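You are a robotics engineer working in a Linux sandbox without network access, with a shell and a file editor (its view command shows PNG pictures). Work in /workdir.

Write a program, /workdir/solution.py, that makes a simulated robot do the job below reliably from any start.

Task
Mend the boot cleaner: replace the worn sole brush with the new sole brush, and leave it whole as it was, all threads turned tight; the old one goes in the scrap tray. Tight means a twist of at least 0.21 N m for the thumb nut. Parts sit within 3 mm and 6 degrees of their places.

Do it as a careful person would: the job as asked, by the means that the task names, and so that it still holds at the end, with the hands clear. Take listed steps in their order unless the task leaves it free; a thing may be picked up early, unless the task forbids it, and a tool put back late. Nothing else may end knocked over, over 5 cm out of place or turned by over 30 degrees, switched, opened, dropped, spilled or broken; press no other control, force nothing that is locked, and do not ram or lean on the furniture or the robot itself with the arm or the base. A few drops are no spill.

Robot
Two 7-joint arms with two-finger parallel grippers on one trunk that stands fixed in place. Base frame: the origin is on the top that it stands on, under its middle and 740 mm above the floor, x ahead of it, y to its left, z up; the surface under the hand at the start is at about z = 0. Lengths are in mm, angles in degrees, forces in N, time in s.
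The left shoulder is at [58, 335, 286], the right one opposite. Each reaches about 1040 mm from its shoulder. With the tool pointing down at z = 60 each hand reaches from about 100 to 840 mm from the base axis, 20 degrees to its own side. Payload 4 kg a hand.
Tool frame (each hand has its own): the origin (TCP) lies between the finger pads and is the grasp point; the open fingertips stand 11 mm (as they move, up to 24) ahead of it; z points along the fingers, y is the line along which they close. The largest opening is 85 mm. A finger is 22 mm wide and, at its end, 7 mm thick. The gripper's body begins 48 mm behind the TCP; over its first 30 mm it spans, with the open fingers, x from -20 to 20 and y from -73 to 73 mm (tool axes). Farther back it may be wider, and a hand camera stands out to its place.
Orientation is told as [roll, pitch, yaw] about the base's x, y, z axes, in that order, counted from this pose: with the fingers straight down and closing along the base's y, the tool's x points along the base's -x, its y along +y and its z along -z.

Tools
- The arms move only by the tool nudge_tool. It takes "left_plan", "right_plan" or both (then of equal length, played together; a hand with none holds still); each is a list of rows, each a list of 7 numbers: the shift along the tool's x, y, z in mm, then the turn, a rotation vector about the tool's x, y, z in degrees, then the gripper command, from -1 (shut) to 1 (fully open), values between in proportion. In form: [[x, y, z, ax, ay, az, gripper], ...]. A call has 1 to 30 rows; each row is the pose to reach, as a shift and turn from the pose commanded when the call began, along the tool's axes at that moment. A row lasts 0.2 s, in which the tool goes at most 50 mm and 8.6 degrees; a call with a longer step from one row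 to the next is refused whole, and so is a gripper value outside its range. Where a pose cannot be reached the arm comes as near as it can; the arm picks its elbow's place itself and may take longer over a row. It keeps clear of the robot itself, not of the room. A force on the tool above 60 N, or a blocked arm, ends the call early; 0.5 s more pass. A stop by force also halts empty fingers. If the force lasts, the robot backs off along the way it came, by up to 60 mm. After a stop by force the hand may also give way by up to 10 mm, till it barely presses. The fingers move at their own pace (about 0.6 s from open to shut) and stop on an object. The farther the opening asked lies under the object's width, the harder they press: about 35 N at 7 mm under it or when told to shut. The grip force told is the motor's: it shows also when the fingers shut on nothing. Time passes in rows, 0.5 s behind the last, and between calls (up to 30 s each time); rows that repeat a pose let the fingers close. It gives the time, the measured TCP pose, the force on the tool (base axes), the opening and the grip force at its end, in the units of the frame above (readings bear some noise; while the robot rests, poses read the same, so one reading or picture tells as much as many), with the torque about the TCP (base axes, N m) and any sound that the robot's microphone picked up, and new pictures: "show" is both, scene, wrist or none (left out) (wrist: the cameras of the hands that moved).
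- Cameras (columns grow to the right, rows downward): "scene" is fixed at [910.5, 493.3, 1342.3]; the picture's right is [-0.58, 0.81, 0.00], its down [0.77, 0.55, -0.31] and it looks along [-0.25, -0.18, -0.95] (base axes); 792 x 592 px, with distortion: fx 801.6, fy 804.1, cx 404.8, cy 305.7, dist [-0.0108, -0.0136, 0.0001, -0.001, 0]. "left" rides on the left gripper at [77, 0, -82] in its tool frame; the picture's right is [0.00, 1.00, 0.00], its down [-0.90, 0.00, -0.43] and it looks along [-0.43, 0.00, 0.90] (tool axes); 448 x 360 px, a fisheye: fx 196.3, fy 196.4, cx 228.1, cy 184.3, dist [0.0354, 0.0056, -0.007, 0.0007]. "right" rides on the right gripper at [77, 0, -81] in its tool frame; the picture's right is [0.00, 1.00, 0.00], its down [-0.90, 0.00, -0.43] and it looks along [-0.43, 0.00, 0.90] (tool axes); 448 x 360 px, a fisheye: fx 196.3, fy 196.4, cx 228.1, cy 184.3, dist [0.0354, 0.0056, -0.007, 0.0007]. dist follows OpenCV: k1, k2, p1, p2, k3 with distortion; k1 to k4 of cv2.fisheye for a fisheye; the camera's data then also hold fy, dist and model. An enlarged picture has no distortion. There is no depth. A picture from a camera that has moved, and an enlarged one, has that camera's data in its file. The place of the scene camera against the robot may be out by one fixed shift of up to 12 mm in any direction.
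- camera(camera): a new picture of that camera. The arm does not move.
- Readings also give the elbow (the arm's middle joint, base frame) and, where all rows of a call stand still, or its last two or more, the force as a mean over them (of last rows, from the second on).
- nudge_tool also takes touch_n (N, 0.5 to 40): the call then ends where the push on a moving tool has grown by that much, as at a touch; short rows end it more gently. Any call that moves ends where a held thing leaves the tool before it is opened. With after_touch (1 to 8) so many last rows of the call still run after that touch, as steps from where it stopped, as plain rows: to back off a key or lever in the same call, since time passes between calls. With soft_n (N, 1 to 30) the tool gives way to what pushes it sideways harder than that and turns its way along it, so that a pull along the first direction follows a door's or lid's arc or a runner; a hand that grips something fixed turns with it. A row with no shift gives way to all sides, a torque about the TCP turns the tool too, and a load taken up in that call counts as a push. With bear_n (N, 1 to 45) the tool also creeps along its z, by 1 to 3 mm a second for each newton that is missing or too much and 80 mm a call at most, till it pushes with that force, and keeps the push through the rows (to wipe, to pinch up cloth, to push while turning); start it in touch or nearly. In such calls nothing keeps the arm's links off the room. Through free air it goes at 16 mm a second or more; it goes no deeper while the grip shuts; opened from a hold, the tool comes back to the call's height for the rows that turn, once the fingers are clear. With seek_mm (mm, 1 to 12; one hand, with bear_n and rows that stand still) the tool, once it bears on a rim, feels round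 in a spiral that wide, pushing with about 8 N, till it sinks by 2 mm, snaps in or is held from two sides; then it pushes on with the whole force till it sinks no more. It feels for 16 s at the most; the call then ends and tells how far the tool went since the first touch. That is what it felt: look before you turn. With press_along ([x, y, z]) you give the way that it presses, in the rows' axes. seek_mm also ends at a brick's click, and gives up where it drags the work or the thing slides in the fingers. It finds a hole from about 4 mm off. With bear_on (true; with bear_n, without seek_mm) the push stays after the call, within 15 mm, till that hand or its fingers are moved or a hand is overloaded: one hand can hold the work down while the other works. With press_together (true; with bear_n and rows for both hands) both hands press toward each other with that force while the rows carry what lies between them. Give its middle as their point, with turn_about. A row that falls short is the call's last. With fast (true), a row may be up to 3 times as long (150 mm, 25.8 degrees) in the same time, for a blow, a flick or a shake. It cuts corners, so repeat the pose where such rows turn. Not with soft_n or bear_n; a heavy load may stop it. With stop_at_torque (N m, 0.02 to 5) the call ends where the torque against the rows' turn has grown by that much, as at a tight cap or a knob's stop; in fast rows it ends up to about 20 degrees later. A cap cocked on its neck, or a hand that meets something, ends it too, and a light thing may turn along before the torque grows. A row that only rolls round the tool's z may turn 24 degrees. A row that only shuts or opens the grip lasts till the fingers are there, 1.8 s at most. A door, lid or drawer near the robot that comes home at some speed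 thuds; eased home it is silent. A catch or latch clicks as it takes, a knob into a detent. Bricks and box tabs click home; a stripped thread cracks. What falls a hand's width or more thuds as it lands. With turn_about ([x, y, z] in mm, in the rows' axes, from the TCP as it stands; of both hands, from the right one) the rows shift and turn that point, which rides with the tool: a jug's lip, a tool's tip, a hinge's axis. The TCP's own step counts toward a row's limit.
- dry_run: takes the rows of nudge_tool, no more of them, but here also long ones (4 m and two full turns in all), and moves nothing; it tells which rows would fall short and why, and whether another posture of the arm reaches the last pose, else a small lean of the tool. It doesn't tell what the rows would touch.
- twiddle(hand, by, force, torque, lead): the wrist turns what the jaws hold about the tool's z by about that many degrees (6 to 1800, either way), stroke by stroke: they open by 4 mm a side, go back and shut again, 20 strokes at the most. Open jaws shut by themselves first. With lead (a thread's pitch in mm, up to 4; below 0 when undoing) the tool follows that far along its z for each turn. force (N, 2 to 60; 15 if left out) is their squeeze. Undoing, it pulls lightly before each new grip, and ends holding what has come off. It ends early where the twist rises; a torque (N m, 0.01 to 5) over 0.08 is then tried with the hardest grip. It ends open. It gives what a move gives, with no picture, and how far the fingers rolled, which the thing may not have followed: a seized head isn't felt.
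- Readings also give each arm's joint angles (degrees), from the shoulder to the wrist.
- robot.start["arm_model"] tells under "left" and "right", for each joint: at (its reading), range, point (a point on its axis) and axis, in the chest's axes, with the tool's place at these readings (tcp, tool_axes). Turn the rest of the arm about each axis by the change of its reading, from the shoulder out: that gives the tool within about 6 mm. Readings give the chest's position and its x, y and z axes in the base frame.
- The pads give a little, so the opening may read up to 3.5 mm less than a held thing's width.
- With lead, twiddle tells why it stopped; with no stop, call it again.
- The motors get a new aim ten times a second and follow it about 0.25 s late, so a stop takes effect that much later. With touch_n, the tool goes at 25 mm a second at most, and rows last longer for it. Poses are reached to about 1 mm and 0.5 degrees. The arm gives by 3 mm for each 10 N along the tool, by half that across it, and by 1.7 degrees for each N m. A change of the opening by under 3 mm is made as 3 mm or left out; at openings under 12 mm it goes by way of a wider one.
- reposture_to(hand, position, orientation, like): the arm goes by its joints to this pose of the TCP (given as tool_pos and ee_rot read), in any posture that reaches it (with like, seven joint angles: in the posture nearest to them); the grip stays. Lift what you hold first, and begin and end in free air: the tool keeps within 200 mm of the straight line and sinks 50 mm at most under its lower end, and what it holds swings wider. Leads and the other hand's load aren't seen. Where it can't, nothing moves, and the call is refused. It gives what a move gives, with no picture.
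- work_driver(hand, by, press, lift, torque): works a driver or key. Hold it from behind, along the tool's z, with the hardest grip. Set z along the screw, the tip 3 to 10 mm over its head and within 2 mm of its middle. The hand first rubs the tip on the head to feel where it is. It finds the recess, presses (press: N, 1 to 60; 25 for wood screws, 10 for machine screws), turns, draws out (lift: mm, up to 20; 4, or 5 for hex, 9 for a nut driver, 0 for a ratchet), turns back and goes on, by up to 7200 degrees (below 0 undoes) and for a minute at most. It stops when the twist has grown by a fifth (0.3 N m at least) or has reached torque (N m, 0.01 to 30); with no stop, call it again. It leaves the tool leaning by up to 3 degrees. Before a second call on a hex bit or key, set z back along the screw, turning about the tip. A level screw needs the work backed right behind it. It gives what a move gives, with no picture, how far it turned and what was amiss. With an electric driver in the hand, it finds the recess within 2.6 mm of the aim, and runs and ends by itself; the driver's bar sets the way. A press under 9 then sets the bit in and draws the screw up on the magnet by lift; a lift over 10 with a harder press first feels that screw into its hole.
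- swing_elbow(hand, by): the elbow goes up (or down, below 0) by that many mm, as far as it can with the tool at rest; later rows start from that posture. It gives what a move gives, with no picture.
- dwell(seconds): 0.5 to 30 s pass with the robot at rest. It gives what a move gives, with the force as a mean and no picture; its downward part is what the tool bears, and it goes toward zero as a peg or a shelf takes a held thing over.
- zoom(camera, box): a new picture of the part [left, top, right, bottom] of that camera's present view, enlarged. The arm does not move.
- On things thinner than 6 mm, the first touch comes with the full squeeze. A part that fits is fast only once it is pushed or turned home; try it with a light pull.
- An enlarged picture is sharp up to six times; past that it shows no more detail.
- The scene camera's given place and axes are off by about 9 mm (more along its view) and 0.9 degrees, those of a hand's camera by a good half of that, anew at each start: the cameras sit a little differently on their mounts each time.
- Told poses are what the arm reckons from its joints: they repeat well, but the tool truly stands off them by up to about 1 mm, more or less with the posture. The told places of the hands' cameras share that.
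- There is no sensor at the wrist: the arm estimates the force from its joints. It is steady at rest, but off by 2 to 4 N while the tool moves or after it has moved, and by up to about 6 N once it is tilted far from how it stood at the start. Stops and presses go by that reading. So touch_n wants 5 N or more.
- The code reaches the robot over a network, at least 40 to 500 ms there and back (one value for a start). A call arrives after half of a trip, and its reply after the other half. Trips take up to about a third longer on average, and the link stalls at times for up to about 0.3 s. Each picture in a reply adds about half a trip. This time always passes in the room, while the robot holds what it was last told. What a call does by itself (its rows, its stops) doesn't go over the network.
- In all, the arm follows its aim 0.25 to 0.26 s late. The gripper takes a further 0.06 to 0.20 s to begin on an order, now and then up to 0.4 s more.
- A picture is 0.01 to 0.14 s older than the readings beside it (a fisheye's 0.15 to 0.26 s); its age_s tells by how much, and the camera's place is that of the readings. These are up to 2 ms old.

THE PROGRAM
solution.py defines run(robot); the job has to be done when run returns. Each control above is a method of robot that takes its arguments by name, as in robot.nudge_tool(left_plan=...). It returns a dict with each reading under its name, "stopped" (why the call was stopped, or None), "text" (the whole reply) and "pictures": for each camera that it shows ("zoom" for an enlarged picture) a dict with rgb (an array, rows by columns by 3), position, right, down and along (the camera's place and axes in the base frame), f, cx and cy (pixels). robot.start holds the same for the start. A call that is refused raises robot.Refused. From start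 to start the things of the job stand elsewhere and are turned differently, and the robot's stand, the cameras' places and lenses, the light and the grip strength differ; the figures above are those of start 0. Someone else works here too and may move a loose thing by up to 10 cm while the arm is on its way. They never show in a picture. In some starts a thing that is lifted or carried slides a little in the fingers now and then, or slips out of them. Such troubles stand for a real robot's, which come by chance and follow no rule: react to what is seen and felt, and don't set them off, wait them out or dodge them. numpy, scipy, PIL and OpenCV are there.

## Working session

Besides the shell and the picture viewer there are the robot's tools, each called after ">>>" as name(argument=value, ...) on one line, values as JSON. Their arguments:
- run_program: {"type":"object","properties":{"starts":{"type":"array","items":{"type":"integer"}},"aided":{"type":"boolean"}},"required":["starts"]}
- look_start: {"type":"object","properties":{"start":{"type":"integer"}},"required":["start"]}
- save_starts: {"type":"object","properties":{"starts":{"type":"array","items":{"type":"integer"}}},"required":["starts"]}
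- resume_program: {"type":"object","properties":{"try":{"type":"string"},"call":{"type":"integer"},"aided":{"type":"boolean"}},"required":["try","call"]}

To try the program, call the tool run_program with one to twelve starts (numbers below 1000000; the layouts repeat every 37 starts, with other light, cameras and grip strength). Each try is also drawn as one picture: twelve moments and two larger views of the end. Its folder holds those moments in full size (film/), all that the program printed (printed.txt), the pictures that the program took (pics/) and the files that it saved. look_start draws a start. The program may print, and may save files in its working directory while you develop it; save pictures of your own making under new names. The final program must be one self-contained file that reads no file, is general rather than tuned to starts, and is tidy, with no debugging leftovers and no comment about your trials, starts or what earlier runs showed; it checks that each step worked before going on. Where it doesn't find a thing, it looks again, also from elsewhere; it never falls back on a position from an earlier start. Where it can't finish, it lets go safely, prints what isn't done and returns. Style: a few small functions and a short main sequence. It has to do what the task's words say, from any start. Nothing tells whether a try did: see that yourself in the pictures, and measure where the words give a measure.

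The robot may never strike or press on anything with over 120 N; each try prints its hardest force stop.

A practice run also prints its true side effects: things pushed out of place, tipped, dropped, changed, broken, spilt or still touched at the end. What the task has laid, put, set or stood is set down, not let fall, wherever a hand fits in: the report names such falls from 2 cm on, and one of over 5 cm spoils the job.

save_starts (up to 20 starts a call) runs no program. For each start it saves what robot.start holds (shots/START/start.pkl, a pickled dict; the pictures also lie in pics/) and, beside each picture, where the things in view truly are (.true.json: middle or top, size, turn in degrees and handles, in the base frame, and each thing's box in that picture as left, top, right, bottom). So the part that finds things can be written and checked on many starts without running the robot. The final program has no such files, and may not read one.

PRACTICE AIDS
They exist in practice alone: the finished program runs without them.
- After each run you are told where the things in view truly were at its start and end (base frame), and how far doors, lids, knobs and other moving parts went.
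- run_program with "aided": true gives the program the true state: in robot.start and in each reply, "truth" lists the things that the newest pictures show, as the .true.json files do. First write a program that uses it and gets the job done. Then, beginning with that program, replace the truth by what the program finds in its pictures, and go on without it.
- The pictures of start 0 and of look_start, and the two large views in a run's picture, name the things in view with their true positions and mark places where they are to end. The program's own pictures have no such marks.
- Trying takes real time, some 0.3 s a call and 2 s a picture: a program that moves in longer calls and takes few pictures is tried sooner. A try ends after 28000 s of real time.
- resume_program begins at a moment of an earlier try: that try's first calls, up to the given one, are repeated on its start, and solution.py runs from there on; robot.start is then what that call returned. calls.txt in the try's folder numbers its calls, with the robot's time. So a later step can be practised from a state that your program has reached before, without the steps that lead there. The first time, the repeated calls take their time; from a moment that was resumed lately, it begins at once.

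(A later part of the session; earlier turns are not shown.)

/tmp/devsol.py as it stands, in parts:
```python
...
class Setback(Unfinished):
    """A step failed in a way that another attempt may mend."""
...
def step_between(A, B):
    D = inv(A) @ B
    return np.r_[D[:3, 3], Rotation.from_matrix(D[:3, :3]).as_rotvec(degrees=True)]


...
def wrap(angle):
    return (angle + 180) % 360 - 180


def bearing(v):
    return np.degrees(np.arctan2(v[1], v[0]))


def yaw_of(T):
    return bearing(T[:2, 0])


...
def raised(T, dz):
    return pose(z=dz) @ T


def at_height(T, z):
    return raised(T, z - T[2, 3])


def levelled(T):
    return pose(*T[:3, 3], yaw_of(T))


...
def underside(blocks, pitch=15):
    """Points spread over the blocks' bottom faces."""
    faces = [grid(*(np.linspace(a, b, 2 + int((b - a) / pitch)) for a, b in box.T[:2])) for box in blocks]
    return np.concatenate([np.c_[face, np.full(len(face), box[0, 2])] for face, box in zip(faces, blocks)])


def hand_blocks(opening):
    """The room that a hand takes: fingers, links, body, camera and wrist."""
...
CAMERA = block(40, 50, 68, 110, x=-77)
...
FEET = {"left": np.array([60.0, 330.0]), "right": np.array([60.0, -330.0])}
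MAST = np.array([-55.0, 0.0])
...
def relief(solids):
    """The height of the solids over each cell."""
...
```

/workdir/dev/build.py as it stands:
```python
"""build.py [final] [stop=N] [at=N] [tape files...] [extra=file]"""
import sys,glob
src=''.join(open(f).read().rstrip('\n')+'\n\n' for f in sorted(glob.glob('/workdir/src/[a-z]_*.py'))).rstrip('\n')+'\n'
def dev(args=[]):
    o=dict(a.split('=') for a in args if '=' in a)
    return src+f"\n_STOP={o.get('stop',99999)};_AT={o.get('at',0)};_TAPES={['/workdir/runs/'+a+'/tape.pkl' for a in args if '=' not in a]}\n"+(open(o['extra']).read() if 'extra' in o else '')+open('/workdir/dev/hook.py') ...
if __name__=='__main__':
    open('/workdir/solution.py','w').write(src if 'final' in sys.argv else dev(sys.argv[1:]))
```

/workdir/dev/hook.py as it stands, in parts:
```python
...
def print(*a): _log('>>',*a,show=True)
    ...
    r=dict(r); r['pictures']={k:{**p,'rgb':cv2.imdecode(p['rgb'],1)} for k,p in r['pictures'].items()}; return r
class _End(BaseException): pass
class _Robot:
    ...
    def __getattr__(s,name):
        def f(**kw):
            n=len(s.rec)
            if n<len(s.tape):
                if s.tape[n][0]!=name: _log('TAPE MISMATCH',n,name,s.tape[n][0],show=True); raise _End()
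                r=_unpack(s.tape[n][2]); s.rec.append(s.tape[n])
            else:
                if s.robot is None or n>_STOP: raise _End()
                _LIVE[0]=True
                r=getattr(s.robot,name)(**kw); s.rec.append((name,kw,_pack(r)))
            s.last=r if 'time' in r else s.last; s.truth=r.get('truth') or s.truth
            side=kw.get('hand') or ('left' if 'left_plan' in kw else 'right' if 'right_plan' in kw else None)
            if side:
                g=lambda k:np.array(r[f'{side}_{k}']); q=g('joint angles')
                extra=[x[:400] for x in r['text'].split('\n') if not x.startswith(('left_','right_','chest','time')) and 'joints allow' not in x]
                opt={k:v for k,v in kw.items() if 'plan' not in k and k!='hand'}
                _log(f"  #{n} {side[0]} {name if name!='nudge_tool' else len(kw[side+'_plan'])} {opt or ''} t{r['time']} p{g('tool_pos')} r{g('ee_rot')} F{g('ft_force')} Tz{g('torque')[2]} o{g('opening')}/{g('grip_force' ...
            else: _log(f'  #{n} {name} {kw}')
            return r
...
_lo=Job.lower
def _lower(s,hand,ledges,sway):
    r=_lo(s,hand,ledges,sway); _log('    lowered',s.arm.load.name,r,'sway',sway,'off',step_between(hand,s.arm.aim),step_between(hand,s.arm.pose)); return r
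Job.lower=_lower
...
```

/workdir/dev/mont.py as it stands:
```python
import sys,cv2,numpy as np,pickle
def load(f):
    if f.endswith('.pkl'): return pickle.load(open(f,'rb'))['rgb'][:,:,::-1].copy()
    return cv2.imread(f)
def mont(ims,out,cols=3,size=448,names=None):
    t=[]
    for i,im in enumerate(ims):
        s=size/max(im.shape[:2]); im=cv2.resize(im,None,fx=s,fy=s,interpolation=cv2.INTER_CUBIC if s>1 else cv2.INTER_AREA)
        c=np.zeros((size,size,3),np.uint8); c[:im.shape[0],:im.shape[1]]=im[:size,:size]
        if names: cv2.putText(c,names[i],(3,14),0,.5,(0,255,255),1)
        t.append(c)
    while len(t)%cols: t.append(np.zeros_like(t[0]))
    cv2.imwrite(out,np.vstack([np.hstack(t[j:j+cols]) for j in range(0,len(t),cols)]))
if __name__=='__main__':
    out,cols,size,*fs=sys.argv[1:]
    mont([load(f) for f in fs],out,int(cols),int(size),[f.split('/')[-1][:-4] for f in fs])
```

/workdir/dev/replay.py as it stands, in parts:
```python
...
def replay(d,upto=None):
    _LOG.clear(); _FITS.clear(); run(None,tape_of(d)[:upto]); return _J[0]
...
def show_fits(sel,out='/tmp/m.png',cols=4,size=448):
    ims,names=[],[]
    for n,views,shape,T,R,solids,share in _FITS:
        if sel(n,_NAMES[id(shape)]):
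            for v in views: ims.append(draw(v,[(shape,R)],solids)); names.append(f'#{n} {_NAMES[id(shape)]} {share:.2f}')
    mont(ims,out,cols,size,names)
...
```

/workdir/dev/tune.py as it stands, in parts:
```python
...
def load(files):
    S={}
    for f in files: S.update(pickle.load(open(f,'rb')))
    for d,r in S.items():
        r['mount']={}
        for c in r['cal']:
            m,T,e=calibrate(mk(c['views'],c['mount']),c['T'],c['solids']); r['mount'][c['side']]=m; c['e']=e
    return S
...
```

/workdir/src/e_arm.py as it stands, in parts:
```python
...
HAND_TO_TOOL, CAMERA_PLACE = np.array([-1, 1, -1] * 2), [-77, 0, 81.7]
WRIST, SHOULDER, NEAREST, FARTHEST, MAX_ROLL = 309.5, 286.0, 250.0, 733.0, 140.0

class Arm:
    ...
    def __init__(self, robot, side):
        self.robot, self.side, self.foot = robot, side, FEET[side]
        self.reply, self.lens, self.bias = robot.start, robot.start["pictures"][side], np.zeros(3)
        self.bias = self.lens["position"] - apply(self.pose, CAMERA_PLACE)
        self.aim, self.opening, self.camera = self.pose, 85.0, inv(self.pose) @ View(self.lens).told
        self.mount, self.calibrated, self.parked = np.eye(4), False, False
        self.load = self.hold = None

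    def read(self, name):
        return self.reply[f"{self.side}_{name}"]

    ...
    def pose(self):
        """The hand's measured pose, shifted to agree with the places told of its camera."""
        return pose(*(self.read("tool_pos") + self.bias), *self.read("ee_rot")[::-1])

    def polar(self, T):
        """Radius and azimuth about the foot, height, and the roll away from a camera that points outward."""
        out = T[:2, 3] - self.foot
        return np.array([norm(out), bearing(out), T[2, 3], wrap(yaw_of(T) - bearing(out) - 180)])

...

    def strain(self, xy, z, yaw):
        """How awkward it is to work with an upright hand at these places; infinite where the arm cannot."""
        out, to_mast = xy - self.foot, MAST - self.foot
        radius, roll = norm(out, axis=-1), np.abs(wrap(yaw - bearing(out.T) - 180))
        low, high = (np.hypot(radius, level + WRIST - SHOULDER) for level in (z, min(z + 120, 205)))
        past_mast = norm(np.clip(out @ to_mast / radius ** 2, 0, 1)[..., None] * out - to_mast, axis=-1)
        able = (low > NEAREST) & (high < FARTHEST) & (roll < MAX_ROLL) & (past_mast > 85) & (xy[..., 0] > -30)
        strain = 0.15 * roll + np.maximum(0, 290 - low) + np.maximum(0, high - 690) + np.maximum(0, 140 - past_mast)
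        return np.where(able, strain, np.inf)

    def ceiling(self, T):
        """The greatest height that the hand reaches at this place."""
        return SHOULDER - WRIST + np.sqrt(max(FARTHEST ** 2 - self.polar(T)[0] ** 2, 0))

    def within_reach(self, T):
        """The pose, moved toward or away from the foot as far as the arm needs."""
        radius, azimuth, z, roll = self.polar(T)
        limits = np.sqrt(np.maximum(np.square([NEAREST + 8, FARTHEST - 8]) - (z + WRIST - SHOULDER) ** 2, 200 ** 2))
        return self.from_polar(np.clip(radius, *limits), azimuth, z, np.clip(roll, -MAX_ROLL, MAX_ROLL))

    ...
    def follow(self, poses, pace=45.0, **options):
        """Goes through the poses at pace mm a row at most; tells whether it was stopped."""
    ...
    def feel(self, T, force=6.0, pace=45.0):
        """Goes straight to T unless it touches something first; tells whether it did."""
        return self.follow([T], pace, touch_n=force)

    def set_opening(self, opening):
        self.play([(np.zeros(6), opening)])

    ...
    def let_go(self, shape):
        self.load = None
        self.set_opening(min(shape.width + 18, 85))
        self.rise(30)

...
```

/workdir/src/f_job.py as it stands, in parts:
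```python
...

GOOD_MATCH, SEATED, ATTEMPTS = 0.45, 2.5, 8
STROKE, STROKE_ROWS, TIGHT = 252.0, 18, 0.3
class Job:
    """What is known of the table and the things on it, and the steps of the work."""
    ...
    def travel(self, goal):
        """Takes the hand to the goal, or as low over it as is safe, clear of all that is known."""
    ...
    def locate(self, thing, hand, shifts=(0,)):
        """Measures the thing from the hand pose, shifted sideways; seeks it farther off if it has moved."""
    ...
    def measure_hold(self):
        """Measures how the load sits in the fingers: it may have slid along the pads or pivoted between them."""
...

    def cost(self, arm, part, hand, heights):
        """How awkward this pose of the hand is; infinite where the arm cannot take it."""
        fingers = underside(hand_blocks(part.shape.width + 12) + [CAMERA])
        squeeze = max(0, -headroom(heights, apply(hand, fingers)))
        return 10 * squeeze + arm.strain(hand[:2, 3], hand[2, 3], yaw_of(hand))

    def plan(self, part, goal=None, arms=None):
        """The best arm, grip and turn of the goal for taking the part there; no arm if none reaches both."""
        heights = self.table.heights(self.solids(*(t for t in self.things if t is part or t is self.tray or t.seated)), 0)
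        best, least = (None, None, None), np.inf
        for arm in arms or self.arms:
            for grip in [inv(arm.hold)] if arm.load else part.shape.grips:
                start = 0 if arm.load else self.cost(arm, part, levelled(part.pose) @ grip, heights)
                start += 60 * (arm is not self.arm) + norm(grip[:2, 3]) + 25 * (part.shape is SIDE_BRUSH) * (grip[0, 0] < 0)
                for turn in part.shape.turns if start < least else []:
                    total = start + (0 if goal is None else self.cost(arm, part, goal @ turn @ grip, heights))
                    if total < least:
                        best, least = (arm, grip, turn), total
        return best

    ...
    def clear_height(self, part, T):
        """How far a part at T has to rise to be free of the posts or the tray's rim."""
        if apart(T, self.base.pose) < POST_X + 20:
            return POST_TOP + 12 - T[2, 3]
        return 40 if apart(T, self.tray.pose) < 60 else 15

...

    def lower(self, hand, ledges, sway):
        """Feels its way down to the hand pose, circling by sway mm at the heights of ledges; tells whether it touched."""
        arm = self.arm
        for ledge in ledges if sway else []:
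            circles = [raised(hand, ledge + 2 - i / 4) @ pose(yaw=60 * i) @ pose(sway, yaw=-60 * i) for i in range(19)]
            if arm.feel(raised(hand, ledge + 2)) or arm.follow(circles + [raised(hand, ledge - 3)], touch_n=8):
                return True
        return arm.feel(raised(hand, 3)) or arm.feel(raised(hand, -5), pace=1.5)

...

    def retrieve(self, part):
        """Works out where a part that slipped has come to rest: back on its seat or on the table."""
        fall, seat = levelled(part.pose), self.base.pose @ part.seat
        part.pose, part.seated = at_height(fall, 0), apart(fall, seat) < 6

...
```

```bash
cd /workdir; cp -r src /tmp/src_v2; python3 - <<'E'
p='src/e_arm.py'; s=open(p).read()
s=s.replace('''    def set_opening(self''','''    def seek(self):
        """Bears on the rim that holds the load up and feels round for the way in."""
        still = [[0, 0, 0, 0, 0, 0, self.opening / 42.5 - 1]] * 2
        self.reply = self.robot.nudge_tool(**{f"{self.side}_plan": still}, bear_n=10, seek_mm=4)
        self.aim = self.pose

    def set_opening(self''')
open(p,'w').write(s)
p='src/f_job.py'; s=open(p).read()
a=s.index("    def lower(self"); b=s.index("    def retrieve")
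s=s[:a]+'''    def lower(self, hand, fitted):
        """Feels its way down to the hand pose, seeking the way in for a fitted part; gives the height that is left."""
        arm, floor = self.arm, hand[2, 3]
        for seeks_left in (3, 2, 1, 0) if fitted else (0,):
            if not (arm.aim[2, 3] > floor + 6 and arm.feel(at_height(arm.aim, floor + 6))):
                arm.feel(at_height(arm.aim, floor - 10), pace=1.5)
            if arm.pose[2, 3] < floor + SEATED or not seeks_left:
                return arm.pose[2, 3] - floor
            arm.seek()

    def place(self, part, support, seat):
        """Lowers the load to its seat on the support (or on the table) and lets go once it rests there."""
        arm, fitted = self.arm, support is self.base
        goal = (support.pose if support else pose()) @ seat
        rise = self.clear_height(part, goal)
        if support:
            self.locate(support, raised(levelled(goal @ inv(arm.hold)), rise + 10), (100, -100) if fitted else (80,))
            goal = support.pose @ seat
        self.travel(raised(levelled(goal @ inv(arm.hold)), rise if support else 90))
        if part is not self.worn:
            self.measure_hold()
        hand = goal @ inv(arm.hold)
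        arm.follow([raised(hand, max(rise, arm.aim[2, 3] - hand[2, 3]))] * 2)
        error = self.lower(hand, fitted)
        if not -6 < error < (SEATED if fitted else 15 if support else 8):
            part.misses += 1
            if not support:
                self.table.bare &= relief([(goal, box) for box in part.shape.blocks]) == 0
            arm.rise(max(rise - error, 20))
            raise Setback(f"the {part.name} did not come down on its place")
        arm.let_go(part.shape)
        part.pose, part.seated, part.misses = goal, fitted, 0

'''+s[b:]
s=s.replace("0.45, 2.5, 8","0.45, 2.0, 8")
open(p,'w').write(s)
p='dev/hook.py'; s=open(p).read()
s=s.replace("def _lower(s,hand,ledges,sway):","def _lower(s,hand,*a):").replace("r=_lo(s,hand,ledges,sway)","r=_lo(s,hand,*a)").replace("r,'sway',sway,'off',step_between(hand,s.arm.aim),","'off',")
s=s.replace("extra=[x[:400] for x","extra=[_short(x) for x")
s=s.replace("class _End(","""def _short(x):
    import re
    x=re.sub(r'stopped in row (\\d+) \\(\\w+ hand\\): ',r'STOP\\1 ',x); x=re.sub('the force on the tool changed by as much as was asked.*','touch',x)
    return x.replace('; the commanded pose is now the measured one','').replace(' tool went since the first touch','')[:400]
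class _End(""")
open(p,'w').write(s)
E
python3 - <<'E'
import json,glob,numpy as np
for i in range(27):
    fs=glob.glob(f'/workdir/shots/{i}/pics/*scene*.true.json')
    if not fs: continue
    t=json.load(open(fs[0])); t=t if isinstance(t,list) else t.get('things') or list(t.values())[0]
    d={x['name']:x for x in t}
    f=lambda n:(lambda x:(round((x.get('centre') or x.get('top'))[0]),round((x.get('centre') or x.get('top'))[1]),round(x['yaw'])) if x else None)(d.get(n))
    print(i,'base',f('boot cleaner base'),'new',f('new sole brush'),'tray',f('scrap') or f('scrap tray'))
E
```

```text
0 base (478, 276, 166) new (220, 238, 136) tray (780, 275, 180)
1 base (209, -38, 95) new (216, 288, -20) tray (275, -380, 90)
2 base (544, 64, -150) new (278, 220, 176) tray (780, 275, 180)
3 base (481, 171, -135) new (236, 179, 113) tray (780, 275, 180)
4 base (209, 5, 59) new (242, 315, 64) tray (275, -280, 90)
5 base (447, 126, -152) new (210, 260, 123) tray (780, 275, 180)
6 base (460, 181, 143) new (202, 206, -93) tray (780, 275, 180)
7 base (487, 78, -175) new (182, 249, -101) tray (780, 275, 180)
8 base (232, -233, 93) new (242, 28, 60) tray (225, -530, 90)
9 base (210, 40, 22) new (326, 284, -134) tray (375, -280, 90)
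10 base (248, 6, 28) new (295, 397, 84) tray (375, -380, 90)
11 base (493, 246, -174) new (163, 114, -111) tray (780, 275, 180)
12 base (483, 137, -175) new (266, 281, -73) tray (780, 275, 180)
13 base (202, -31, 81) new (253, 225, 102) tray (225, -330, 90)
14 base (542, -106, -19) new (913, -217, 88) tray (399, -296, -1)
15 base (462, 97, 156) new (265, 297, -157) tray (780, 275, 180)
16 base (546, 73, -163) new (279, 309, 131) tray (600, 283, -3)
17 base (283, -252, 93) new (257, 79, -31) tray (325, -530, 90)
18 base (204, 8, 84) new (249, 213, 176) tray (225, -330, 90)
19 base (246, 10, 27) new (259, 220, 147) tray (325, -330, 90)
20 base (501, 224, -133) new (238, 126, -109) tray (780, 275, 180)
21 base (486, 142, 174) new (230, 227, -160) tray (780, 275, 180)
22 base (400, 264, 159) new (122, 141, 64) tray (780, 275, 180)
23 base (471, 167, -147) new (253, 227, 86) tray (780, 275, 180)
24 base (466, 178, -151) new (175, 203, 110) tray (780, 275, 180)
25 base (467, 123, -111) new (251, 162, -88) tray (780, 275, 180)
26 base (450, 193, -133) new (188, 165, 122) tray (780, 275, 180)
```

```bash
cd /workdir; python3 - <<'E'
p='src/e_arm.py'; s=open(p).read()
s=s.replace("WRIST, SHOULDER, NEAREST, FARTHEST, MAX_ROLL = 309.5, 286.0, 250.0, 733.0, 140.0","WRIST, SHOULDER, NEAREST, FARTHEST, MAX_ROLL, ELBOW_ROOM = 309.5, 286.0, 250.0, 733.0, 140.0, 160.0")
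s=s.replace("self.robot, self.side, self.foot = robot, side, FEET[side]","self.robot, self.side, self.foot, self.other_foot = robot, side, FEET[side], FEET[side] * [1, -1]")
s=s.replace('''& (past_mast > 85) & (xy[..., 0] > -30)
''','''& (past_mast > 85) & (xy[..., 0] > -30)
        able &= norm(xy - self.other_foot, axis=-1) > ELBOW_ROOM
''')
s=s.replace('''        """The pose, moved toward or away from the foot as far as the arm needs."""
        radius, azimuth, z, roll = self.polar(T)
''','''        """The pose, moved clear of the other arm and toward or away from the foot as far as this arm needs."""
        away = T[:2, 3] - self.other_foot
        radius, azimuth, z, roll = self.polar(pose(*away * max(ELBOW_ROOM / norm(away) - 1, 0)) @ T)
''')
open(p,'w').write(s)
p='src/f_job.py'; s=open(p).read()
s=s.replace("(100, -100) if fitted else (80,))","(100, -100))")
open(p,'w').write(s)
E
cat > dev/plans.py <<'E'
exec(open('/workdir/dev/replay.py').read())
import json
print=_print
class R: pass
for i in range(27):
    t=json.load(open(glob.glob(f'/workdir/shots/{i}/pics/*scene*.true.json')[0])); t=t if isinstance(t,list) else t.get('things') or list(t.values())[0]
    d={x['name']:x for x in t}; f=lambda x:pose(*(x.get('centre') or x.get('top'))[:2],0,x['yaw'])
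    r=R(); r.start=pickle.load(open(f'/workdir/shots/{i}/start.pkl','rb')); j=Job(r); j.table.tall[:]=False
    j.base.pose=f(d['boot cleaner base']); j.new.pose=f(d['new sole brush']); j.tray.pose=f(d.get('scrap') or d['scrap tray'])
    a=lambda p:(p[0].side[0] if p[0] else '-')
    print(i,''.join(a(j.plan(p)) for p in (*j.nuts,*j.sides,j.frame,j.worn,j.new)),'worn',a(j.plan(j.worn,j.tray.pose@pose(z=4))),'new',a(j.plan(j.new,j.base.pose@pose(z=14))),end=' ')
    j.worn.pose=j.tray.pose@pose(z=4); print('tray',a(j.plan(j.worn)),end=' | ' if i%3<2 else '\n')
E
python3 dev/plans.py
```

```text
0 llllllr worn l new - tray l | 1 rlrlllr worn - new r tray - | 2 llllrrr worn l new r tray l
3 rlllrrr worn l new r tray l | 4 rrrlrrr worn l new r tray l | 5 rlllrrr worn l new r tray l
6 llrlllr worn l new r tray l | 7 llrlll- worn l new - tray l | 8 llrlllr worn - new l tray r
9 rrrlrrr worn r new r tray l | 10 rlrlrrl worn r new l tray r | 11 llrlllr worn l new r tray l
12 llrlllr worn l new r tray l | 13 llrlrrr worn l new r tray l | 14 rlrrll- worn r new - tray r
15 lrrlllr worn l new r tray l | 16 rlllrrr worn l new r tray l | 17 rrrrlll worn r new l tray r
18 llrlrrr worn l new r tray l | 19 rlrlrrr worn r new r tray l | 20 rlllllr worn l new r tray l
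21 rlrlllr worn l new r tray l | 22 llrlllr worn l new r tray l | 23 llllrrr worn l new r tray l
24 llllrrr worn l new r tray l | 25 rlllrrr worn l new r tray l | 26 rlllrrr worn l new r tray l
```

```bash
cd /workdir; python3 - <<'E'
p='src/e_arm.py'; s=open(p).read()
s=s.replace("140.0, 160.0","140.0, 140.0")
a=s.index("    def strain("); b=s.index("    def ceiling")
s=s[:a]+'''    def strain(self, xy, z, yaw, rise=0):
        """How awkward it is to work with an upright hand at these places and to rise from there; infinite if it cannot."""
        out, to_mast = xy - self.foot, MAST - self.foot
        radius, roll = norm(out, axis=-1), np.abs(wrap(yaw - bearing(out.T) - 180))
        low, high = (np.hypot(radius, level + WRIST - SHOULDER) for level in (z, z + max(rise, 70)))
        past_mast = norm(np.clip(out @ to_mast / radius ** 2, 0, 1)[..., None] * out - to_mast, axis=-1)
        margins = np.array([low - NEAREST, FARTHEST - high, past_mast - 85, norm(xy - self.other_foot, axis=-1) - 120])
        able = (margins > 0).all(0) & (roll < MAX_ROLL) & (xy[..., 0] > -30)
        return np.where(able, 0.15 * roll + np.maximum(45 - margins, 0).sum(0), np.inf)

'''+s[b:]
open(p,'w').write(s)
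p='src/f_job.py'; s=open(p).read()
s=s.replace('''    def cost(self, arm, part, hand, heights):
        """How awkward this pose of the hand is; infinite where the arm cannot take it."""
        fingers = underside(hand_blocks(part.shape.width + 12) + [CAMERA])
''','''    def cost(self, arm, part, T, grip, heights):
        """How awkward it is to hold the part at T by this grip; infinite where the arm cannot."""
        hand, fingers = T @ grip, underside(hand_blocks(part.shape.width + 12) + [CAMERA])
''')
s=s.replace("hand[2, 3], yaw_of(hand))","hand[2, 3], yaw_of(hand), self.clear_height(part, T))")
s=s.replace("levelled(part.pose) @ grip, heights)","levelled(part.pose), grip, heights)").replace("goal @ turn @ grip, heights","goal @ turn, grip, heights")
open(p,'w').write(s)
E
python3 dev/plans.py | grep -o "[0-9]* [lr-]* worn . new . tray ." | grep -e "-"; python3 dev/build.py
```

```text
0 llllllr worn l new - tray l
8 llrlllr worn - new l tray r
14 rlrrll- worn r new - tray r
```

>>> run_program(starts=[0,18,2], aided=true)

```text
start 0: the program ran to its end; ended at 802 s after 313 calls; force stops 0; side effects: none; picture: runs/015_start0/film.png
truly, at the start (base frame, mm): boot cleaner base middle [478.0, 276.0, 62.0], turned 166.0 degrees; keeper frame middle [478.0, 276.0, 42.0], turned 166.0 degrees; new sole brush middle [220.0, 238.0, 20.0], turned 136.0 degrees; side brush middle [564.0, 254.0, 71.0], turned 166.0 degrees; side brush middle [393.0, 297.0, 71.0], turned -14.0 degrees; thumb nut middle [575.0, 251.0, 117.0], turned 166.0 degrees; thumb nut middle [381.0, 300.0, 117.0], turned 166.0 degrees; worn sole brush middle [478.0, 276.0, 34.0], turned 166.0 degrees; scrap top [780.0, 275.0, 4.0], turned 180.0 degrees; leaflet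 middle [459.0, -228.0, 133.0], turned 165.0 degrees
truly, at the end (base frame, mm): boot cleaner base middle [478.0, 276.0, 62.0], turned 166.0 degrees; keeper frame middle [477.0, 275.0, 42.0], turned 166.0 degrees; new sole brush middle [478.0, 275.0, 34.0], turned -14.0 degrees; side brush middle [666.0, 147.0, 38.0], turned 149.0 degrees; side brush middle [393.0, 297.0, 72.0], turned -13.0 degrees; thumb nut middle [279.0, 85.0, 8.0], turned 132.0 degrees; thumb nut middle [510.0, 6.0, 8.0], turned 149.0 degrees; worn sole brush middle [778.0, 274.0, 24.0], turned -180.0 degrees; scrap top [780.0, 275.0, 4.0], turned 180.0 degrees; scrap tray middle [780.0, 275.0, 15.0], turned 180.0 degrees
>> the fingers missed the new sole brush; trying again
>> Stopped: the base is not to be found. Not done: put in the side brush, put on the thumb nut, put on the thumb nut.
calls 313 time 801.6 cpu 21

start 18: the program ran to its end; ended at 1031 s after 388 calls; force stops 0; side effects: none; picture: runs/015_start18/film.png
truly, at the start (base frame, mm): boot cleaner base middle [204.0, 8.0, 62.0], turned 84.0 degrees; keeper frame middle [204.0, 8.0, 42.0], turned 84.0 degrees; new sole brush middle [249.0, 213.0, 20.0], turned 176.0 degrees; side brush middle [195.0, -79.0, 71.0], turned 84.0 degrees; side brush middle [213.0, 96.0, 71.0], turned -96.0 degrees; thumb nut middle [194.0, -91.0, 117.0], turned 84.0 degrees; thumb nut middle [214.0, 108.0, 117.0], turned 84.0 degrees; worn sole brush middle [204.0, 8.0, 34.0], turned 84.0 degrees; scrap top [225.0, -330.0, 4.0], turned 90.0 degrees; scrap tray middle [225.0, -330.0, 15.0], turned 90.0 degrees
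truly, at the end (base frame, mm): boot cleaner base middle [204.0, 8.0, 62.0], turned 84.0 degrees; keeper frame middle [204.0, 8.0, 42.0], turned 84.0 degrees; new sole brush middle [204.0, 9.0, 34.0], turned -96.0 degrees; side brush middle [195.0, -80.0, 71.0], turned 84.0 degrees; side brush middle [212.0, 96.0, 72.0], turned -97.0 degrees; thumb nut middle [194.0, -91.0, 117.0], turned 80.0 degrees; thumb nut middle [299.0, -170.0, 8.0], turned 43.0 degrees; worn sole brush middle [225.0, -332.0, 24.0], turned 90.0 degrees; scrap top [225.0, -330.0, 4.0], turned 90.0 degrees; scrap tray middle [225.0, -330.0, 15.0], turned 90.0 degrees
>> the right arm did not get where it was sent; trying again
>> the right arm did not get where it was sent; trying again
>> the right arm did not get where it was sent; trying again
>> the right arm did not get where it was sent; trying again
>> the right arm did not get where it was sent; trying again
>> the right arm did not get where it was sent; trying again
>> the right arm did not get where it was sent; trying again
>> the right arm did not get where it was sent; trying again
>> Stopped: the thumb nut could not be brought to its place. Not done: put on the thumb nut, put on the thumb nut.
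calls 388 time 1031.1 cpu 18

start 2: the program ran to its end; ended at 1032 s after 369 calls; force stops 0; side effects: none; picture: runs/015_start2/film.png
truly, at the start (base frame, mm): boot cleaner base middle [544.0, 64.0, 62.0], turned -150.0 degrees; keeper frame middle [544.0, 64.0, 42.0], turned -150.0 degrees; new sole brush middle [278.0, 220.0, 20.0], turned 176.0 degrees; side brush middle [620.0, 108.0, 71.0], turned -150.0 degrees; side brush middle [467.0, 20.0, 71.0], turned 30.0 degrees; thumb nut middle [631.0, 114.0, 117.0], turned -150.0 degrees; thumb nut middle [457.0, 14.0, 117.0], turned -150.0 degrees; worn sole brush middle [544.0, 64.0, 34.0], turned -150.0 degrees; scrap top [780.0, 275.0, 4.0], turned 180.0 degrees; leaflet middle [350.0, -246.0, 133.0], turned 166.0 degrees
truly, at the end (base frame, mm): boot cleaner base middle [544.0, 64.0, 62.0], turned -150.0 degrees; keeper frame middle [544.0, 64.0, 42.0], turned -150.0 degrees; new sole brush middle [544.0, 64.0, 34.0], turned -150.0 degrees; side brush middle [620.0, 107.0, 72.0], turned -150.0 degrees; side brush middle [466.0, 20.0, 71.0], turned 29.0 degrees; thumb nut middle [451.0, 161.0, 8.0], turned -145.0 degrees; thumb nut middle [457.0, 14.0, 117.0], turned -145.0 degrees; worn sole brush middle [780.0, 274.0, 24.0], turned -180.0 degrees; scrap top [780.0, 275.0, 4.0], turned 180.0 degrees; leaflet middle [350.0, -246.0, 133.0], turned 166.0 degrees
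>> the left arm did not get where it was sent; trying again
>> the left arm did not get where it was sent; trying again
>> the left arm did not get where it was sent; trying again
>> the left arm did not get where it was sent; trying again
>> the left arm did not get where it was sent; trying again
>> the left arm did not get where it was sent; trying again
>> the left arm did not get where it was sent; trying again
>> the left arm did not get where it was sent; trying again
>> Stopped: the thumb nut could not be brought to its place. Not done: put on the thumb nut, put on the thumb nut.
calls 369 time 1032.1 cpu 19
```

```bash
cd /workdir; cat > dev/sec.sh <<'E'
#!/bin/bash
# sec.sh run 'pattern' nth lines [width] : the log from the nth match on
n=$(grep -n "$2" /workdir/runs/$1/log.txt | sed -n "$3p" | cut -d: -f1)
tail -n +$n /workdir/runs/$1/log.txt | grep -v '^  #[0-9]* zoom' | head -$4 | sed -e "s/'touch_n': //; s/  */ /g; s/\[ /[/g; s/q3,7 /q/" | cut -c1-${5:-220}
E
chmod +x dev/sec.sh; dev/sec.sh 015_start2 "^place keeper frame base" 1 22; echo ...; dev/sec.sh 015_start2 "^place thumb nut base" 1 42 330
```

```text
place keeper frame base
locate base
 #216 l 18 t627.7 p[594. -20.9 170.8] r[0. -0.1 -149.9] F[-3. -0.2 -2.1] Tz0.04 o72.1/44.0 q16,-57 
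 #218 l 11 t631.1 p[495.7 152.5 169.7] r[0. -0.1 -150. ] F[-0.3 -1.4 -2.5] Tz0.07 o72.1/44.0 q18,-42 
 fit#219 BASE [543.8 63.2 0. 29.5 0. 0. ] share 0.83
 #220 l 9 t634.1 p[543. 63.9 163.2] r[0. -0.4 -150.7] F[-2.3 -1.5 -0.9] Tz0.23 o72.1/43.7 q17,-49 
 fit#221 FRAME [542.7 62.5 138.9 29.4 0. 0. ] share 0.86
 fit#221 FRAME [542.7 62.5 138.9 29.4 0. 0. ] share 0.86
 fit#221 FRAME [543. 62.7 139.1 29.4 0.6 -0. ] share 0.98
 hold change [-0.4 0.2 0.8 0. -0.6 -0.1] now [-0.2 0.2 -24.2 179.9 0.6 -0. ]
 #222 l 2 t635.7 p[543.8 64.4 163.7] r[0. 0.1 -150.7] F[-0.9 -1.3 -2.4] Tz0.06 o72.1/44.0 q17,-49 
 #223 l 3 {6.0} t638.0 p[543.8 64.1 134.4] r[-0.1 0.1 -150.7] F[-2.3 -1.5 -1.8] Tz-0.05 o72.1/44.1 q16,-49 ['STOP2 touch']
 #224 l 2 {'bear_n': 10, 'seek_mm': 4} t647.0 p[544.4 64.3 55. ] r[-0.1 1.7 -150.4] F[-3.7 -0.5 1.6] Tz0.08 o72.1/43.9 q16,-49 ['the left: [-0.3, 0.1, -74.7]']
 #225 l 8 {6.0} t648.5 p[544.3 64.2 54.9] r[0. 1.7 -150.3] F[-3.2 -0.4 -1.6] Tz0.12 o72.1/44.3 q16,-49 ['STOP4 touch']
 lowered keeper frame off [-1. 0.1 0.6 -0. 1.1 0.1]
 #226 l 1 t649.7 p[544.5 64.1 55.1] r[0. 1.8 -150.3] F[-2.9 -0.6 0.5] Tz0.04 o85.3/0.1 q16,-49 
 #227 l 1 {15} t651.7 p[544.3 64.8 84.8] r[0. 1.8 -150.3] F[-2. -1.8 0.4] Tz0.17 o85.3/0.0 q16,-49 
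move side brush base
pick side brush
locate side brush
 #228 l 19 t656.3 p[344.7 -18.1 135.8] r[-0.1 0.1 120.1] F[-1.7 -0.9 0.9] Tz0.2 o74.5/0.0 q-8,4 
 fit#229 SIDE_BRUSH [345.2 -20.2 0. 120.3 0. 0. ] share 0.88
...
place thumb nut base
locate base
 #276 l 15 t770.6 p[404.4 -71.3 172.4] r[0.1 0.1 149.7] F[-2.6 -1.3 -1.5] Tz0.21 o29.7/43.9 q-7,-23 
 #278 l 11 t774.0 p[506.4 100.6 171.9] r[0.1 0.1 149.8] F[-1.6 -2.7 -1.1] Tz0.01 o29.2/44.0 q-7,-0 
 fit#279 BASE [544.2 63.7 0. 29.6 0. 0. ] share 0.96
 #280 l 9 t776.9 p[457.6 14.7 164.9] r[0.1 0.1 149.8] F[-0.8 -0.6 -0.8] Tz0.03 o29.2/43.8 q-7,-12 
 fit#281 NUT [457.4 12.7 137.7 29.6 0. 0. ] share 0.98
 fit#281 NUT [457.4 12.7 137.7 29.6 0. 0. ] share 0.98
 fit#281 NUT [457.7 12.7 138. 29.6 -0.8 0. ] share 0.97
 hold change [-0.7 0.7 -0.3 -0. -0. 0. ] now [-0.7 0.7 -27.3 -120. 0. 0. ]
 #282 l 2 t778.5 p[457.7 16.5 165.4] r[0.1 0.1 149.8] F[-1.8 -1.1 -1.2] Tz0.07 o29.2/44.0 q-7,-12 
 #283 l 1 {6.0} t779.8 p[457.7 16.6 150.9] r[0.1 0.1 149.7] F[-0.8 -1.5 -0.4] Tz0.02 o29.2/43.9 q-7,-12 
 #284 l 11 {6.0} t781.3 p[457.4 16.5 150.6] r[0.1 0.1 149.7] F[-2.4 -1.4 0.3] Tz0.15 o29.2/43.0 q-7,-12 ['STOP4 touch']
 #285 l 2 {'bear_n': 10, 'seek_mm': 4} t799.2 p[456.1 14.8 142.8] r[-0.4 1.1 148.7] F[2.4 -4.3 5.5] Tz-0.1 o28.9/41.8 q-7,-12 ['the left: [-0.4, 0.1, -1.2]']
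 #286 l 6 {6.0} t800.8 p[456.1 14.9 142.8] r[-0.4 1.3 148.7] F[-0.4 -1.7 0.3] Tz-0.08 o28.9/42.7 q-7,-12 ['STOP4 touch']
 lowered thumb nut off [0.4 1.2 -1.6 -0.4 1.3 -0.9]
 #287 l 1 t802.4 p[456.1 14.8 142.8] r[-0.4 1.3 148.7] F[-1.2 -1.2 0. ] Tz0.05 o48.1/0.0 q-7,-12 
 #288 l 1 {15} t804.3 p[456.1 15.2 172.7] r[-0.4 1.4 148.7] F[-2.2 -1.7 0.2] Tz0.18 o48.1/0.0 q-7,-12 
locate base
 #289 l 8 t806.6 p[457.2 15.1 217.3] r[-0.1 0.3 141.6] F[-0.4 -1.7 0.9] Tz0.03 o44.0/0.2 q-10,-4 
 fit#290 BASE [543.8 63. 0. 29.6 0. 0. ] share 0.98
 #291 l 21 t812.0 p[457.5 13.9 169.6] r[0.2 -0.1 -92.6] F[-2.3 -3.1 0.4] Tz0.07 o44.0/0.1 q22,-114 
 #292 l 2 t813.1 p[457.5 13.9 169.7] r[0.2 -0.1 -92.6] F[-2.4 -3.2 0.3] Tz0.07 o44.0/0.0 q22,-114 
 #293 l 1 {6.0} t814.9 p[457.4 13.5 143.1] r[0.2 -0.1 -92.7] F[-1.4 -2.8 0.9] Tz0.18 o44.0/0.0 q21,-114 
 #294 l 19 {'stop_at_torque': 0.15} t819.8 p[457.6 14.3 143.1] r[0. -0.2 15.3] F[-5.1 0.4 3.2] Tz0.23 o28.9/43.9 q-45,99 
 #295 l 19 t825.1 p[457. 14.2 141.8] r[0.2 -0.1 -92.4] F[-1.4 -0.9 3.2] Tz0.15 o44.0/0.1 q28,-109 
 #296 l 19 {'stop_at_torque': 0.15} t830.7 p[457.3 14.5 141.4] r[0. -0.2 15.3] F[-5.6 0.4 3.6] Tz0.24 o30.0/43.6 q-38,103 
 #297 l 19 t836.2 p[457.2 14.3 141.4] r[0.3 -0.2 -92.5] F[-3.1 -2. -0.4] Tz0.11 o44.0/0.1 q28,-109 
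 #298 l 19 {'stop_at_torque': 0.15} t843.1 p[457.2 14.4 141. ] r[-0.1 -0.3 15.5] F[-3.5 1.4 2.5] Tz-0.08 o29.7/43.5 q-39,103 
 #299 l 19 t848.6 p[457.4 14.2 141. ] r[0.2 0. -92.5] F[-1.9 -1. 1. ] Tz0.08 o44.3/0.1 q28,-110 
 #300 l 19 {'stop_at_torque': 0.15} t855.4 p[457. 14.3 139.8] r[-0.1 -0.1 15.3] F[-7.2 0.6 5.5] Tz0.14 o29.2/42.5 q-39,103 
 #301 l 19 t860.8 p[457.2 13.6 140. ] r[0.4 0. -92.5] F[-1.7 -0.5 -1.1] Tz0.07 o44.3/0.0 q28,-109 
 #302 l 19 {'stop_at_torque': 0.15} t865.7 p[456.9 14.8 139.2] r[0.1 0. 100.4] F[-2.7 -3.4 -1.4] Tz0.04 o30.0/43.8 q-17,32 ['STOP14 the torque grew by the amount asked']
>> the left arm did not get where it was sent; trying again
 #303 l 1 t867.1 p[456.9 14.9 139.2] r[0.1 0. 100.4] F[-1.6 -2.8 -1.4] Tz0.07 o48.1/0.1 q-17,32 
 #304 l 1 {15} t869.0 p[456.5 14.7 169.5] r[0.1 0. 100.4] F[-3.3 -1.3 0.2] Tz-0.07 o48.1/0.1 q-17,32 
put_on thumb nut
locate base
 #305 l 12 t872.2 p[457. 13.7 213.7] r[0.2 0.1 141.5] F[-2.7 -1.6 -0.2] Tz-0.01 o44.0/0.1 q-8,-3 
 fit#306 BASE [543.7 62.8 0. 29.6 0. 0. ] share 0.99
 #307 l 21 t877.6 p[456.8 14.1 166.3] r[0.1 0. -92.4] F[-1.6 -2.1 1.5] Tz-0.07 o44.0/0.1 q24,-113 
 #308 l 2 t878.8 p[456.9 14.1 166.4] r[0.1 0. -92.4] F[-1.6 -2.2 1.5] Tz-0.06 o44.0/0.1 q24,-113 
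```

```bash
cd /workdir; for s in 0 18 2; do echo == $s; grep -E "lowered|seek_mm" runs/015_start$s/log.txt | tail -n +7| sed -e "s/.*Tz[^[]*//; s/  */ /g" | cut -c1-150; done; dev/sec.sh 015_start0 "^place side brush base" 2 30 170 | grep -v "#[0-9]* [lr] "
```

```text
== 0
 lowered new sole brush off [-0. -0.7 -0.7 -0.1 0. -0.2]
['the left: [1.0, 0.4, -5.4]', 'STOP2 it sank and bears again, or is held from two sides']
 lowered new sole brush off [-2. -1.3 0.8 -0.3 -0.6 -0.9]
['the left: [0.3, 0.1, -79.4]']
 lowered keeper frame off [-1.3 -0.7 1. 0.2 -0.7 -0.1]
 lowered side brush off [-1.4 -0.5 0.7 -0.3 0.2 0.2]
 lowered side brush off [-1. -1. 0.2 -0.3 0.1 0.2]
== 18
 lowered new sole brush off [-0.7 0.2 1.3 -0. 0. -0.3]
 lowered keeper frame off [-0.2 0.7 1.3 0. 0. -0. ]
['the left: [0.3, -1.4, -4.9]', 'STOP2 it sank and bears again, or is held from two sides']
 lowered side brush off [-1.5 -0.6 -0.5 0. -0.5 0.4]
['the right: [0.2, 1.2, -5.1]', 'STOP2 it sank and bears again, or is held from two sides']
 lowered side brush off [-3.1 0.3 0.4 -0.2 0.1 -1. ]
 lowered thumb nut off [ 0.4 0.7 -0.8 0.1 0. 0.1]
== 2
['the right: [-0.4, 0.3, -4.0]']
 lowered new sole brush off [ 1.2 -0.6 -0.9 0.6 -1.8 0.6]
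['the left: [-0.3, 0.1, -74.7]']
 lowered keeper frame off [-1. 0.1 0.6 -0. 1.1 0.1]
['the left: [-1.4, 1.2, -70.9]', 'STOP2 it sank and bears again, or is held from two sides']
['the left: [-1.0, -0.1, -5.0]']
 lowered side brush off [-1.9 2.3 -0.7 -0.2 0. -1.6]
['the left: [0.5, -0.1, -75.3]', 'STOP2 it sank and bears again, or is held from two sides']
 lowered side brush off [-1.8 1. 0.1 -0.1 -0. 0.1]
['the left: [-0.4, 0.1, -1.2]']
 lowered thumb nut off [ 0.4 1.2 -1.6 -0.4 1.3 -0.9]
place side brush base
locate base
 fit#281 BASE [475.4 272.5 0. -12.8 0. 0. ] share 0.39
 #283 camera {'camera': 'left'}
 fit#287 BASE [526.8 259.6 0. -12.7 0. 0. ] share 0.21
 #289 camera {'camera': 'left'}
 fit#293 BASE [521.7 259.6 0. -13. 0. 0. ] share 0.19
 #295 camera {'camera': 'left'}
 fit#299 BASE [521. 258.8 0. -12.4 0. 0. ] share 0.14
 #301 camera {'camera': 'left'}
 fit#305 BASE [522.4 259.8 0. -13. 0. 0. ] share 0.16
>> Stopped: the base is not to be found. Not done: put in the side brush, put on the thumb nut, put on the thumb nut.
move side brush
place side brush
 fit#307 SIDE_BRUSH [675. 141. 88.5 150.6 0. 0. ] share 0.86
```

```bash
cd /workdir; dev/sec.sh 015_start2 "^put_on" 2 200 | grep -E "stop_at|twiddle" | head -14; python3 dev/events.py runs/015_start0 runs/015_start18 runs/015_start2; grep -B12 "fingers missed" runs/015_start0/log.txt | cut -c1-150 | grep -v zoom
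cat > /tmp/t20.py <<'E'
exec(open('/workdir/dev/replay.py').read())
replay('015_start0',290)
show_fits(lambda n,k:n in(281,287) and (k=='BASE'),cols=2,size=600)
E
python3 /tmp/t20.py
```

```text
 #310 l 19 {'stop_at_torque': 0.15} t883.5 p[457.3 14.6 140.6] r[-0.1 0.1 -139.3] F[-0.5 -1.2 0.3] Tz0.04 o29.2/43.7 q11,-73 ['STOP5 the torque grew by the amount asked']
 #318 l 19 {'stop_at_torque': 0.15} t904.4 p[457.6 14.5 139.8] r[-0.1 -0.1 15.1] F[-1.4 -1.4 2. ] Tz-0.11 o30.0/43.7 q-45,100 
 #320 l 19 {'stop_at_torque': 0.15} t914.5 p[458.1 14.4 138.4] r[0. -0.1 15.5] F[-2.2 -1.5 4.2] Tz0.02 o28.9/44.0 q-38,103 
 #322 l 19 {'stop_at_torque': 0.15} t921.3 p[457.1 14.1 138. ] r[0.2 -0.2 -93.6] F[-0.5 -1.9 -0.4] Tz-0.1 o30.0/43.7 q28,-108 ['STOP2 the torque grew by the amount asked']
 #331 l 19 {'stop_at_torque': 0.15} t941.1 p[457.3 14.6 138.3] r[0. 0.2 -123.7] F[-2.2 -3.7 1.1] Tz0.14 o30.0/44.0 q19,-84 ['STOP4 the torque grew by the amount asked']
 #339 l 19 {'stop_at_torque': 0.15} t962.7 p[456.6 14.2 138.3] r[0. 0.2 15.3] F[-4. -1. 3.1] Tz0.0 o30.0/44.0 q-41,102 
 #341 l 19 {'stop_at_torque': 0.15} t969.9 p[457.1 14.7 137.6] r[0.2 -0.1 -125.1] F[-2.6 -1.3 0.6] Tz0.11 o29.2/43.9 q20,-81 ['STOP4 the torque grew by the amount asked']
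 #349 l 19 {'stop_at_torque': 0.15} t989.7 p[457.2 14. 136.9] r[0. -0.1 134.8] F[-0.3 -1.5 0.1] Tz-0.19 o28.9/43.4 q-9,2 ['STOP12 the torque grew by the amount asked']
 #357 l 19 {'stop_at_torque': 0.15} t1005.4 p[456.9 14.1 137.3] r[0. -0.2 -100.2] F[-3.1 -0.4 -0.7] Tz0.05 o28.9/44.0 q20,-106 ['STOP3 the torque grew by the amount asked']
 #366 l 19 {'stop_at_torque': 0.15} t1024.8 p[457. 14.3 137.8] r[-0.1 0.1 -100.1] F[-4.9 -1.8 -1.1] Tz-0.07 o28.9/44.0 q19,-107 ['STOP3 the torque grew by the amount asked']
/015_start0 187 MOVED new sole brush [220. 238.  20.   0.] [164. 186.  20.   0.] t 536.5 
015_start18 230 slide keeper frame [  1.   0. -13.   0.] [  1.   0. -17.   0.] z 145 
/015_start2 132 slide side brush [ 11.   0. -29.   0.] [ 10.   0. -30.   3.] z 126 
/015_start2 134 slide side brush [ 10.   0. -30.   3.] [ 11.   0. -31.   0.] z 126 
/015_start2 202 slide new sole brush [-14.   1.  -4.   2.] [-14.   1.  -2.   0.] z 34 
    fit#183 BASE [476.7 277.3   3.7 -14.4  -0.    1.1] share 1.00
    fit#183 BASE [482.1 275.9   3.7 -14.5  -0.5  -0.8] share 1.00
    calib [3.48, -2.94, 3.28, -0.36, 0.01, -0.24] [478.9 275.    0.  -14.3   0.    0. ] 0.26
pick new sole brush
locate new sole brush
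  #184 r 21  t530.5 p[277.  238.9 174.7] r[   0.1    0.  -101.2] F[ 0.  -0.2 -2.3] Tz-0.02 o74.3/0.2 q3,7 -5,8 
  #185 r 12  t533.6 p[229.6 221.6 155. ] r[ -0.1  -0.1 -43. ] F[ 0.7  1.1 -2.9] Tz-0.16 o74.3/0.0 q3,7 -19,54 
    fit#186 NEW_BRUSH [220.7 237.6   0.  -43.7   0.    0. ] share 0.98
  #187 r 9  t536.5 p[231.  228.   70.7] r[  0.1   0.  -43.6] F[ 1.  -0.5  1.4] Tz0.04 o74.3/0.0 q3,7 -18,52 
  #188 r 2 {'touch_n': 6.0} t539.1 p[230.4 227.4  24.5] r[  0.   -0.1 -43.5] F[-1.  -1.3 -0.9] Tz0.02 o74.3/0.0 q3,7 -17,51 
  #189 r 1  t540.5 p[230.5 227.4  24.8] r[  0.    0.  -43.6] F[-1.2 -1.4 -0.9] Tz0.02 o38.4/0.1 q3,7 -17,51 
>> the fingers missed the new sole brush; trying again
```

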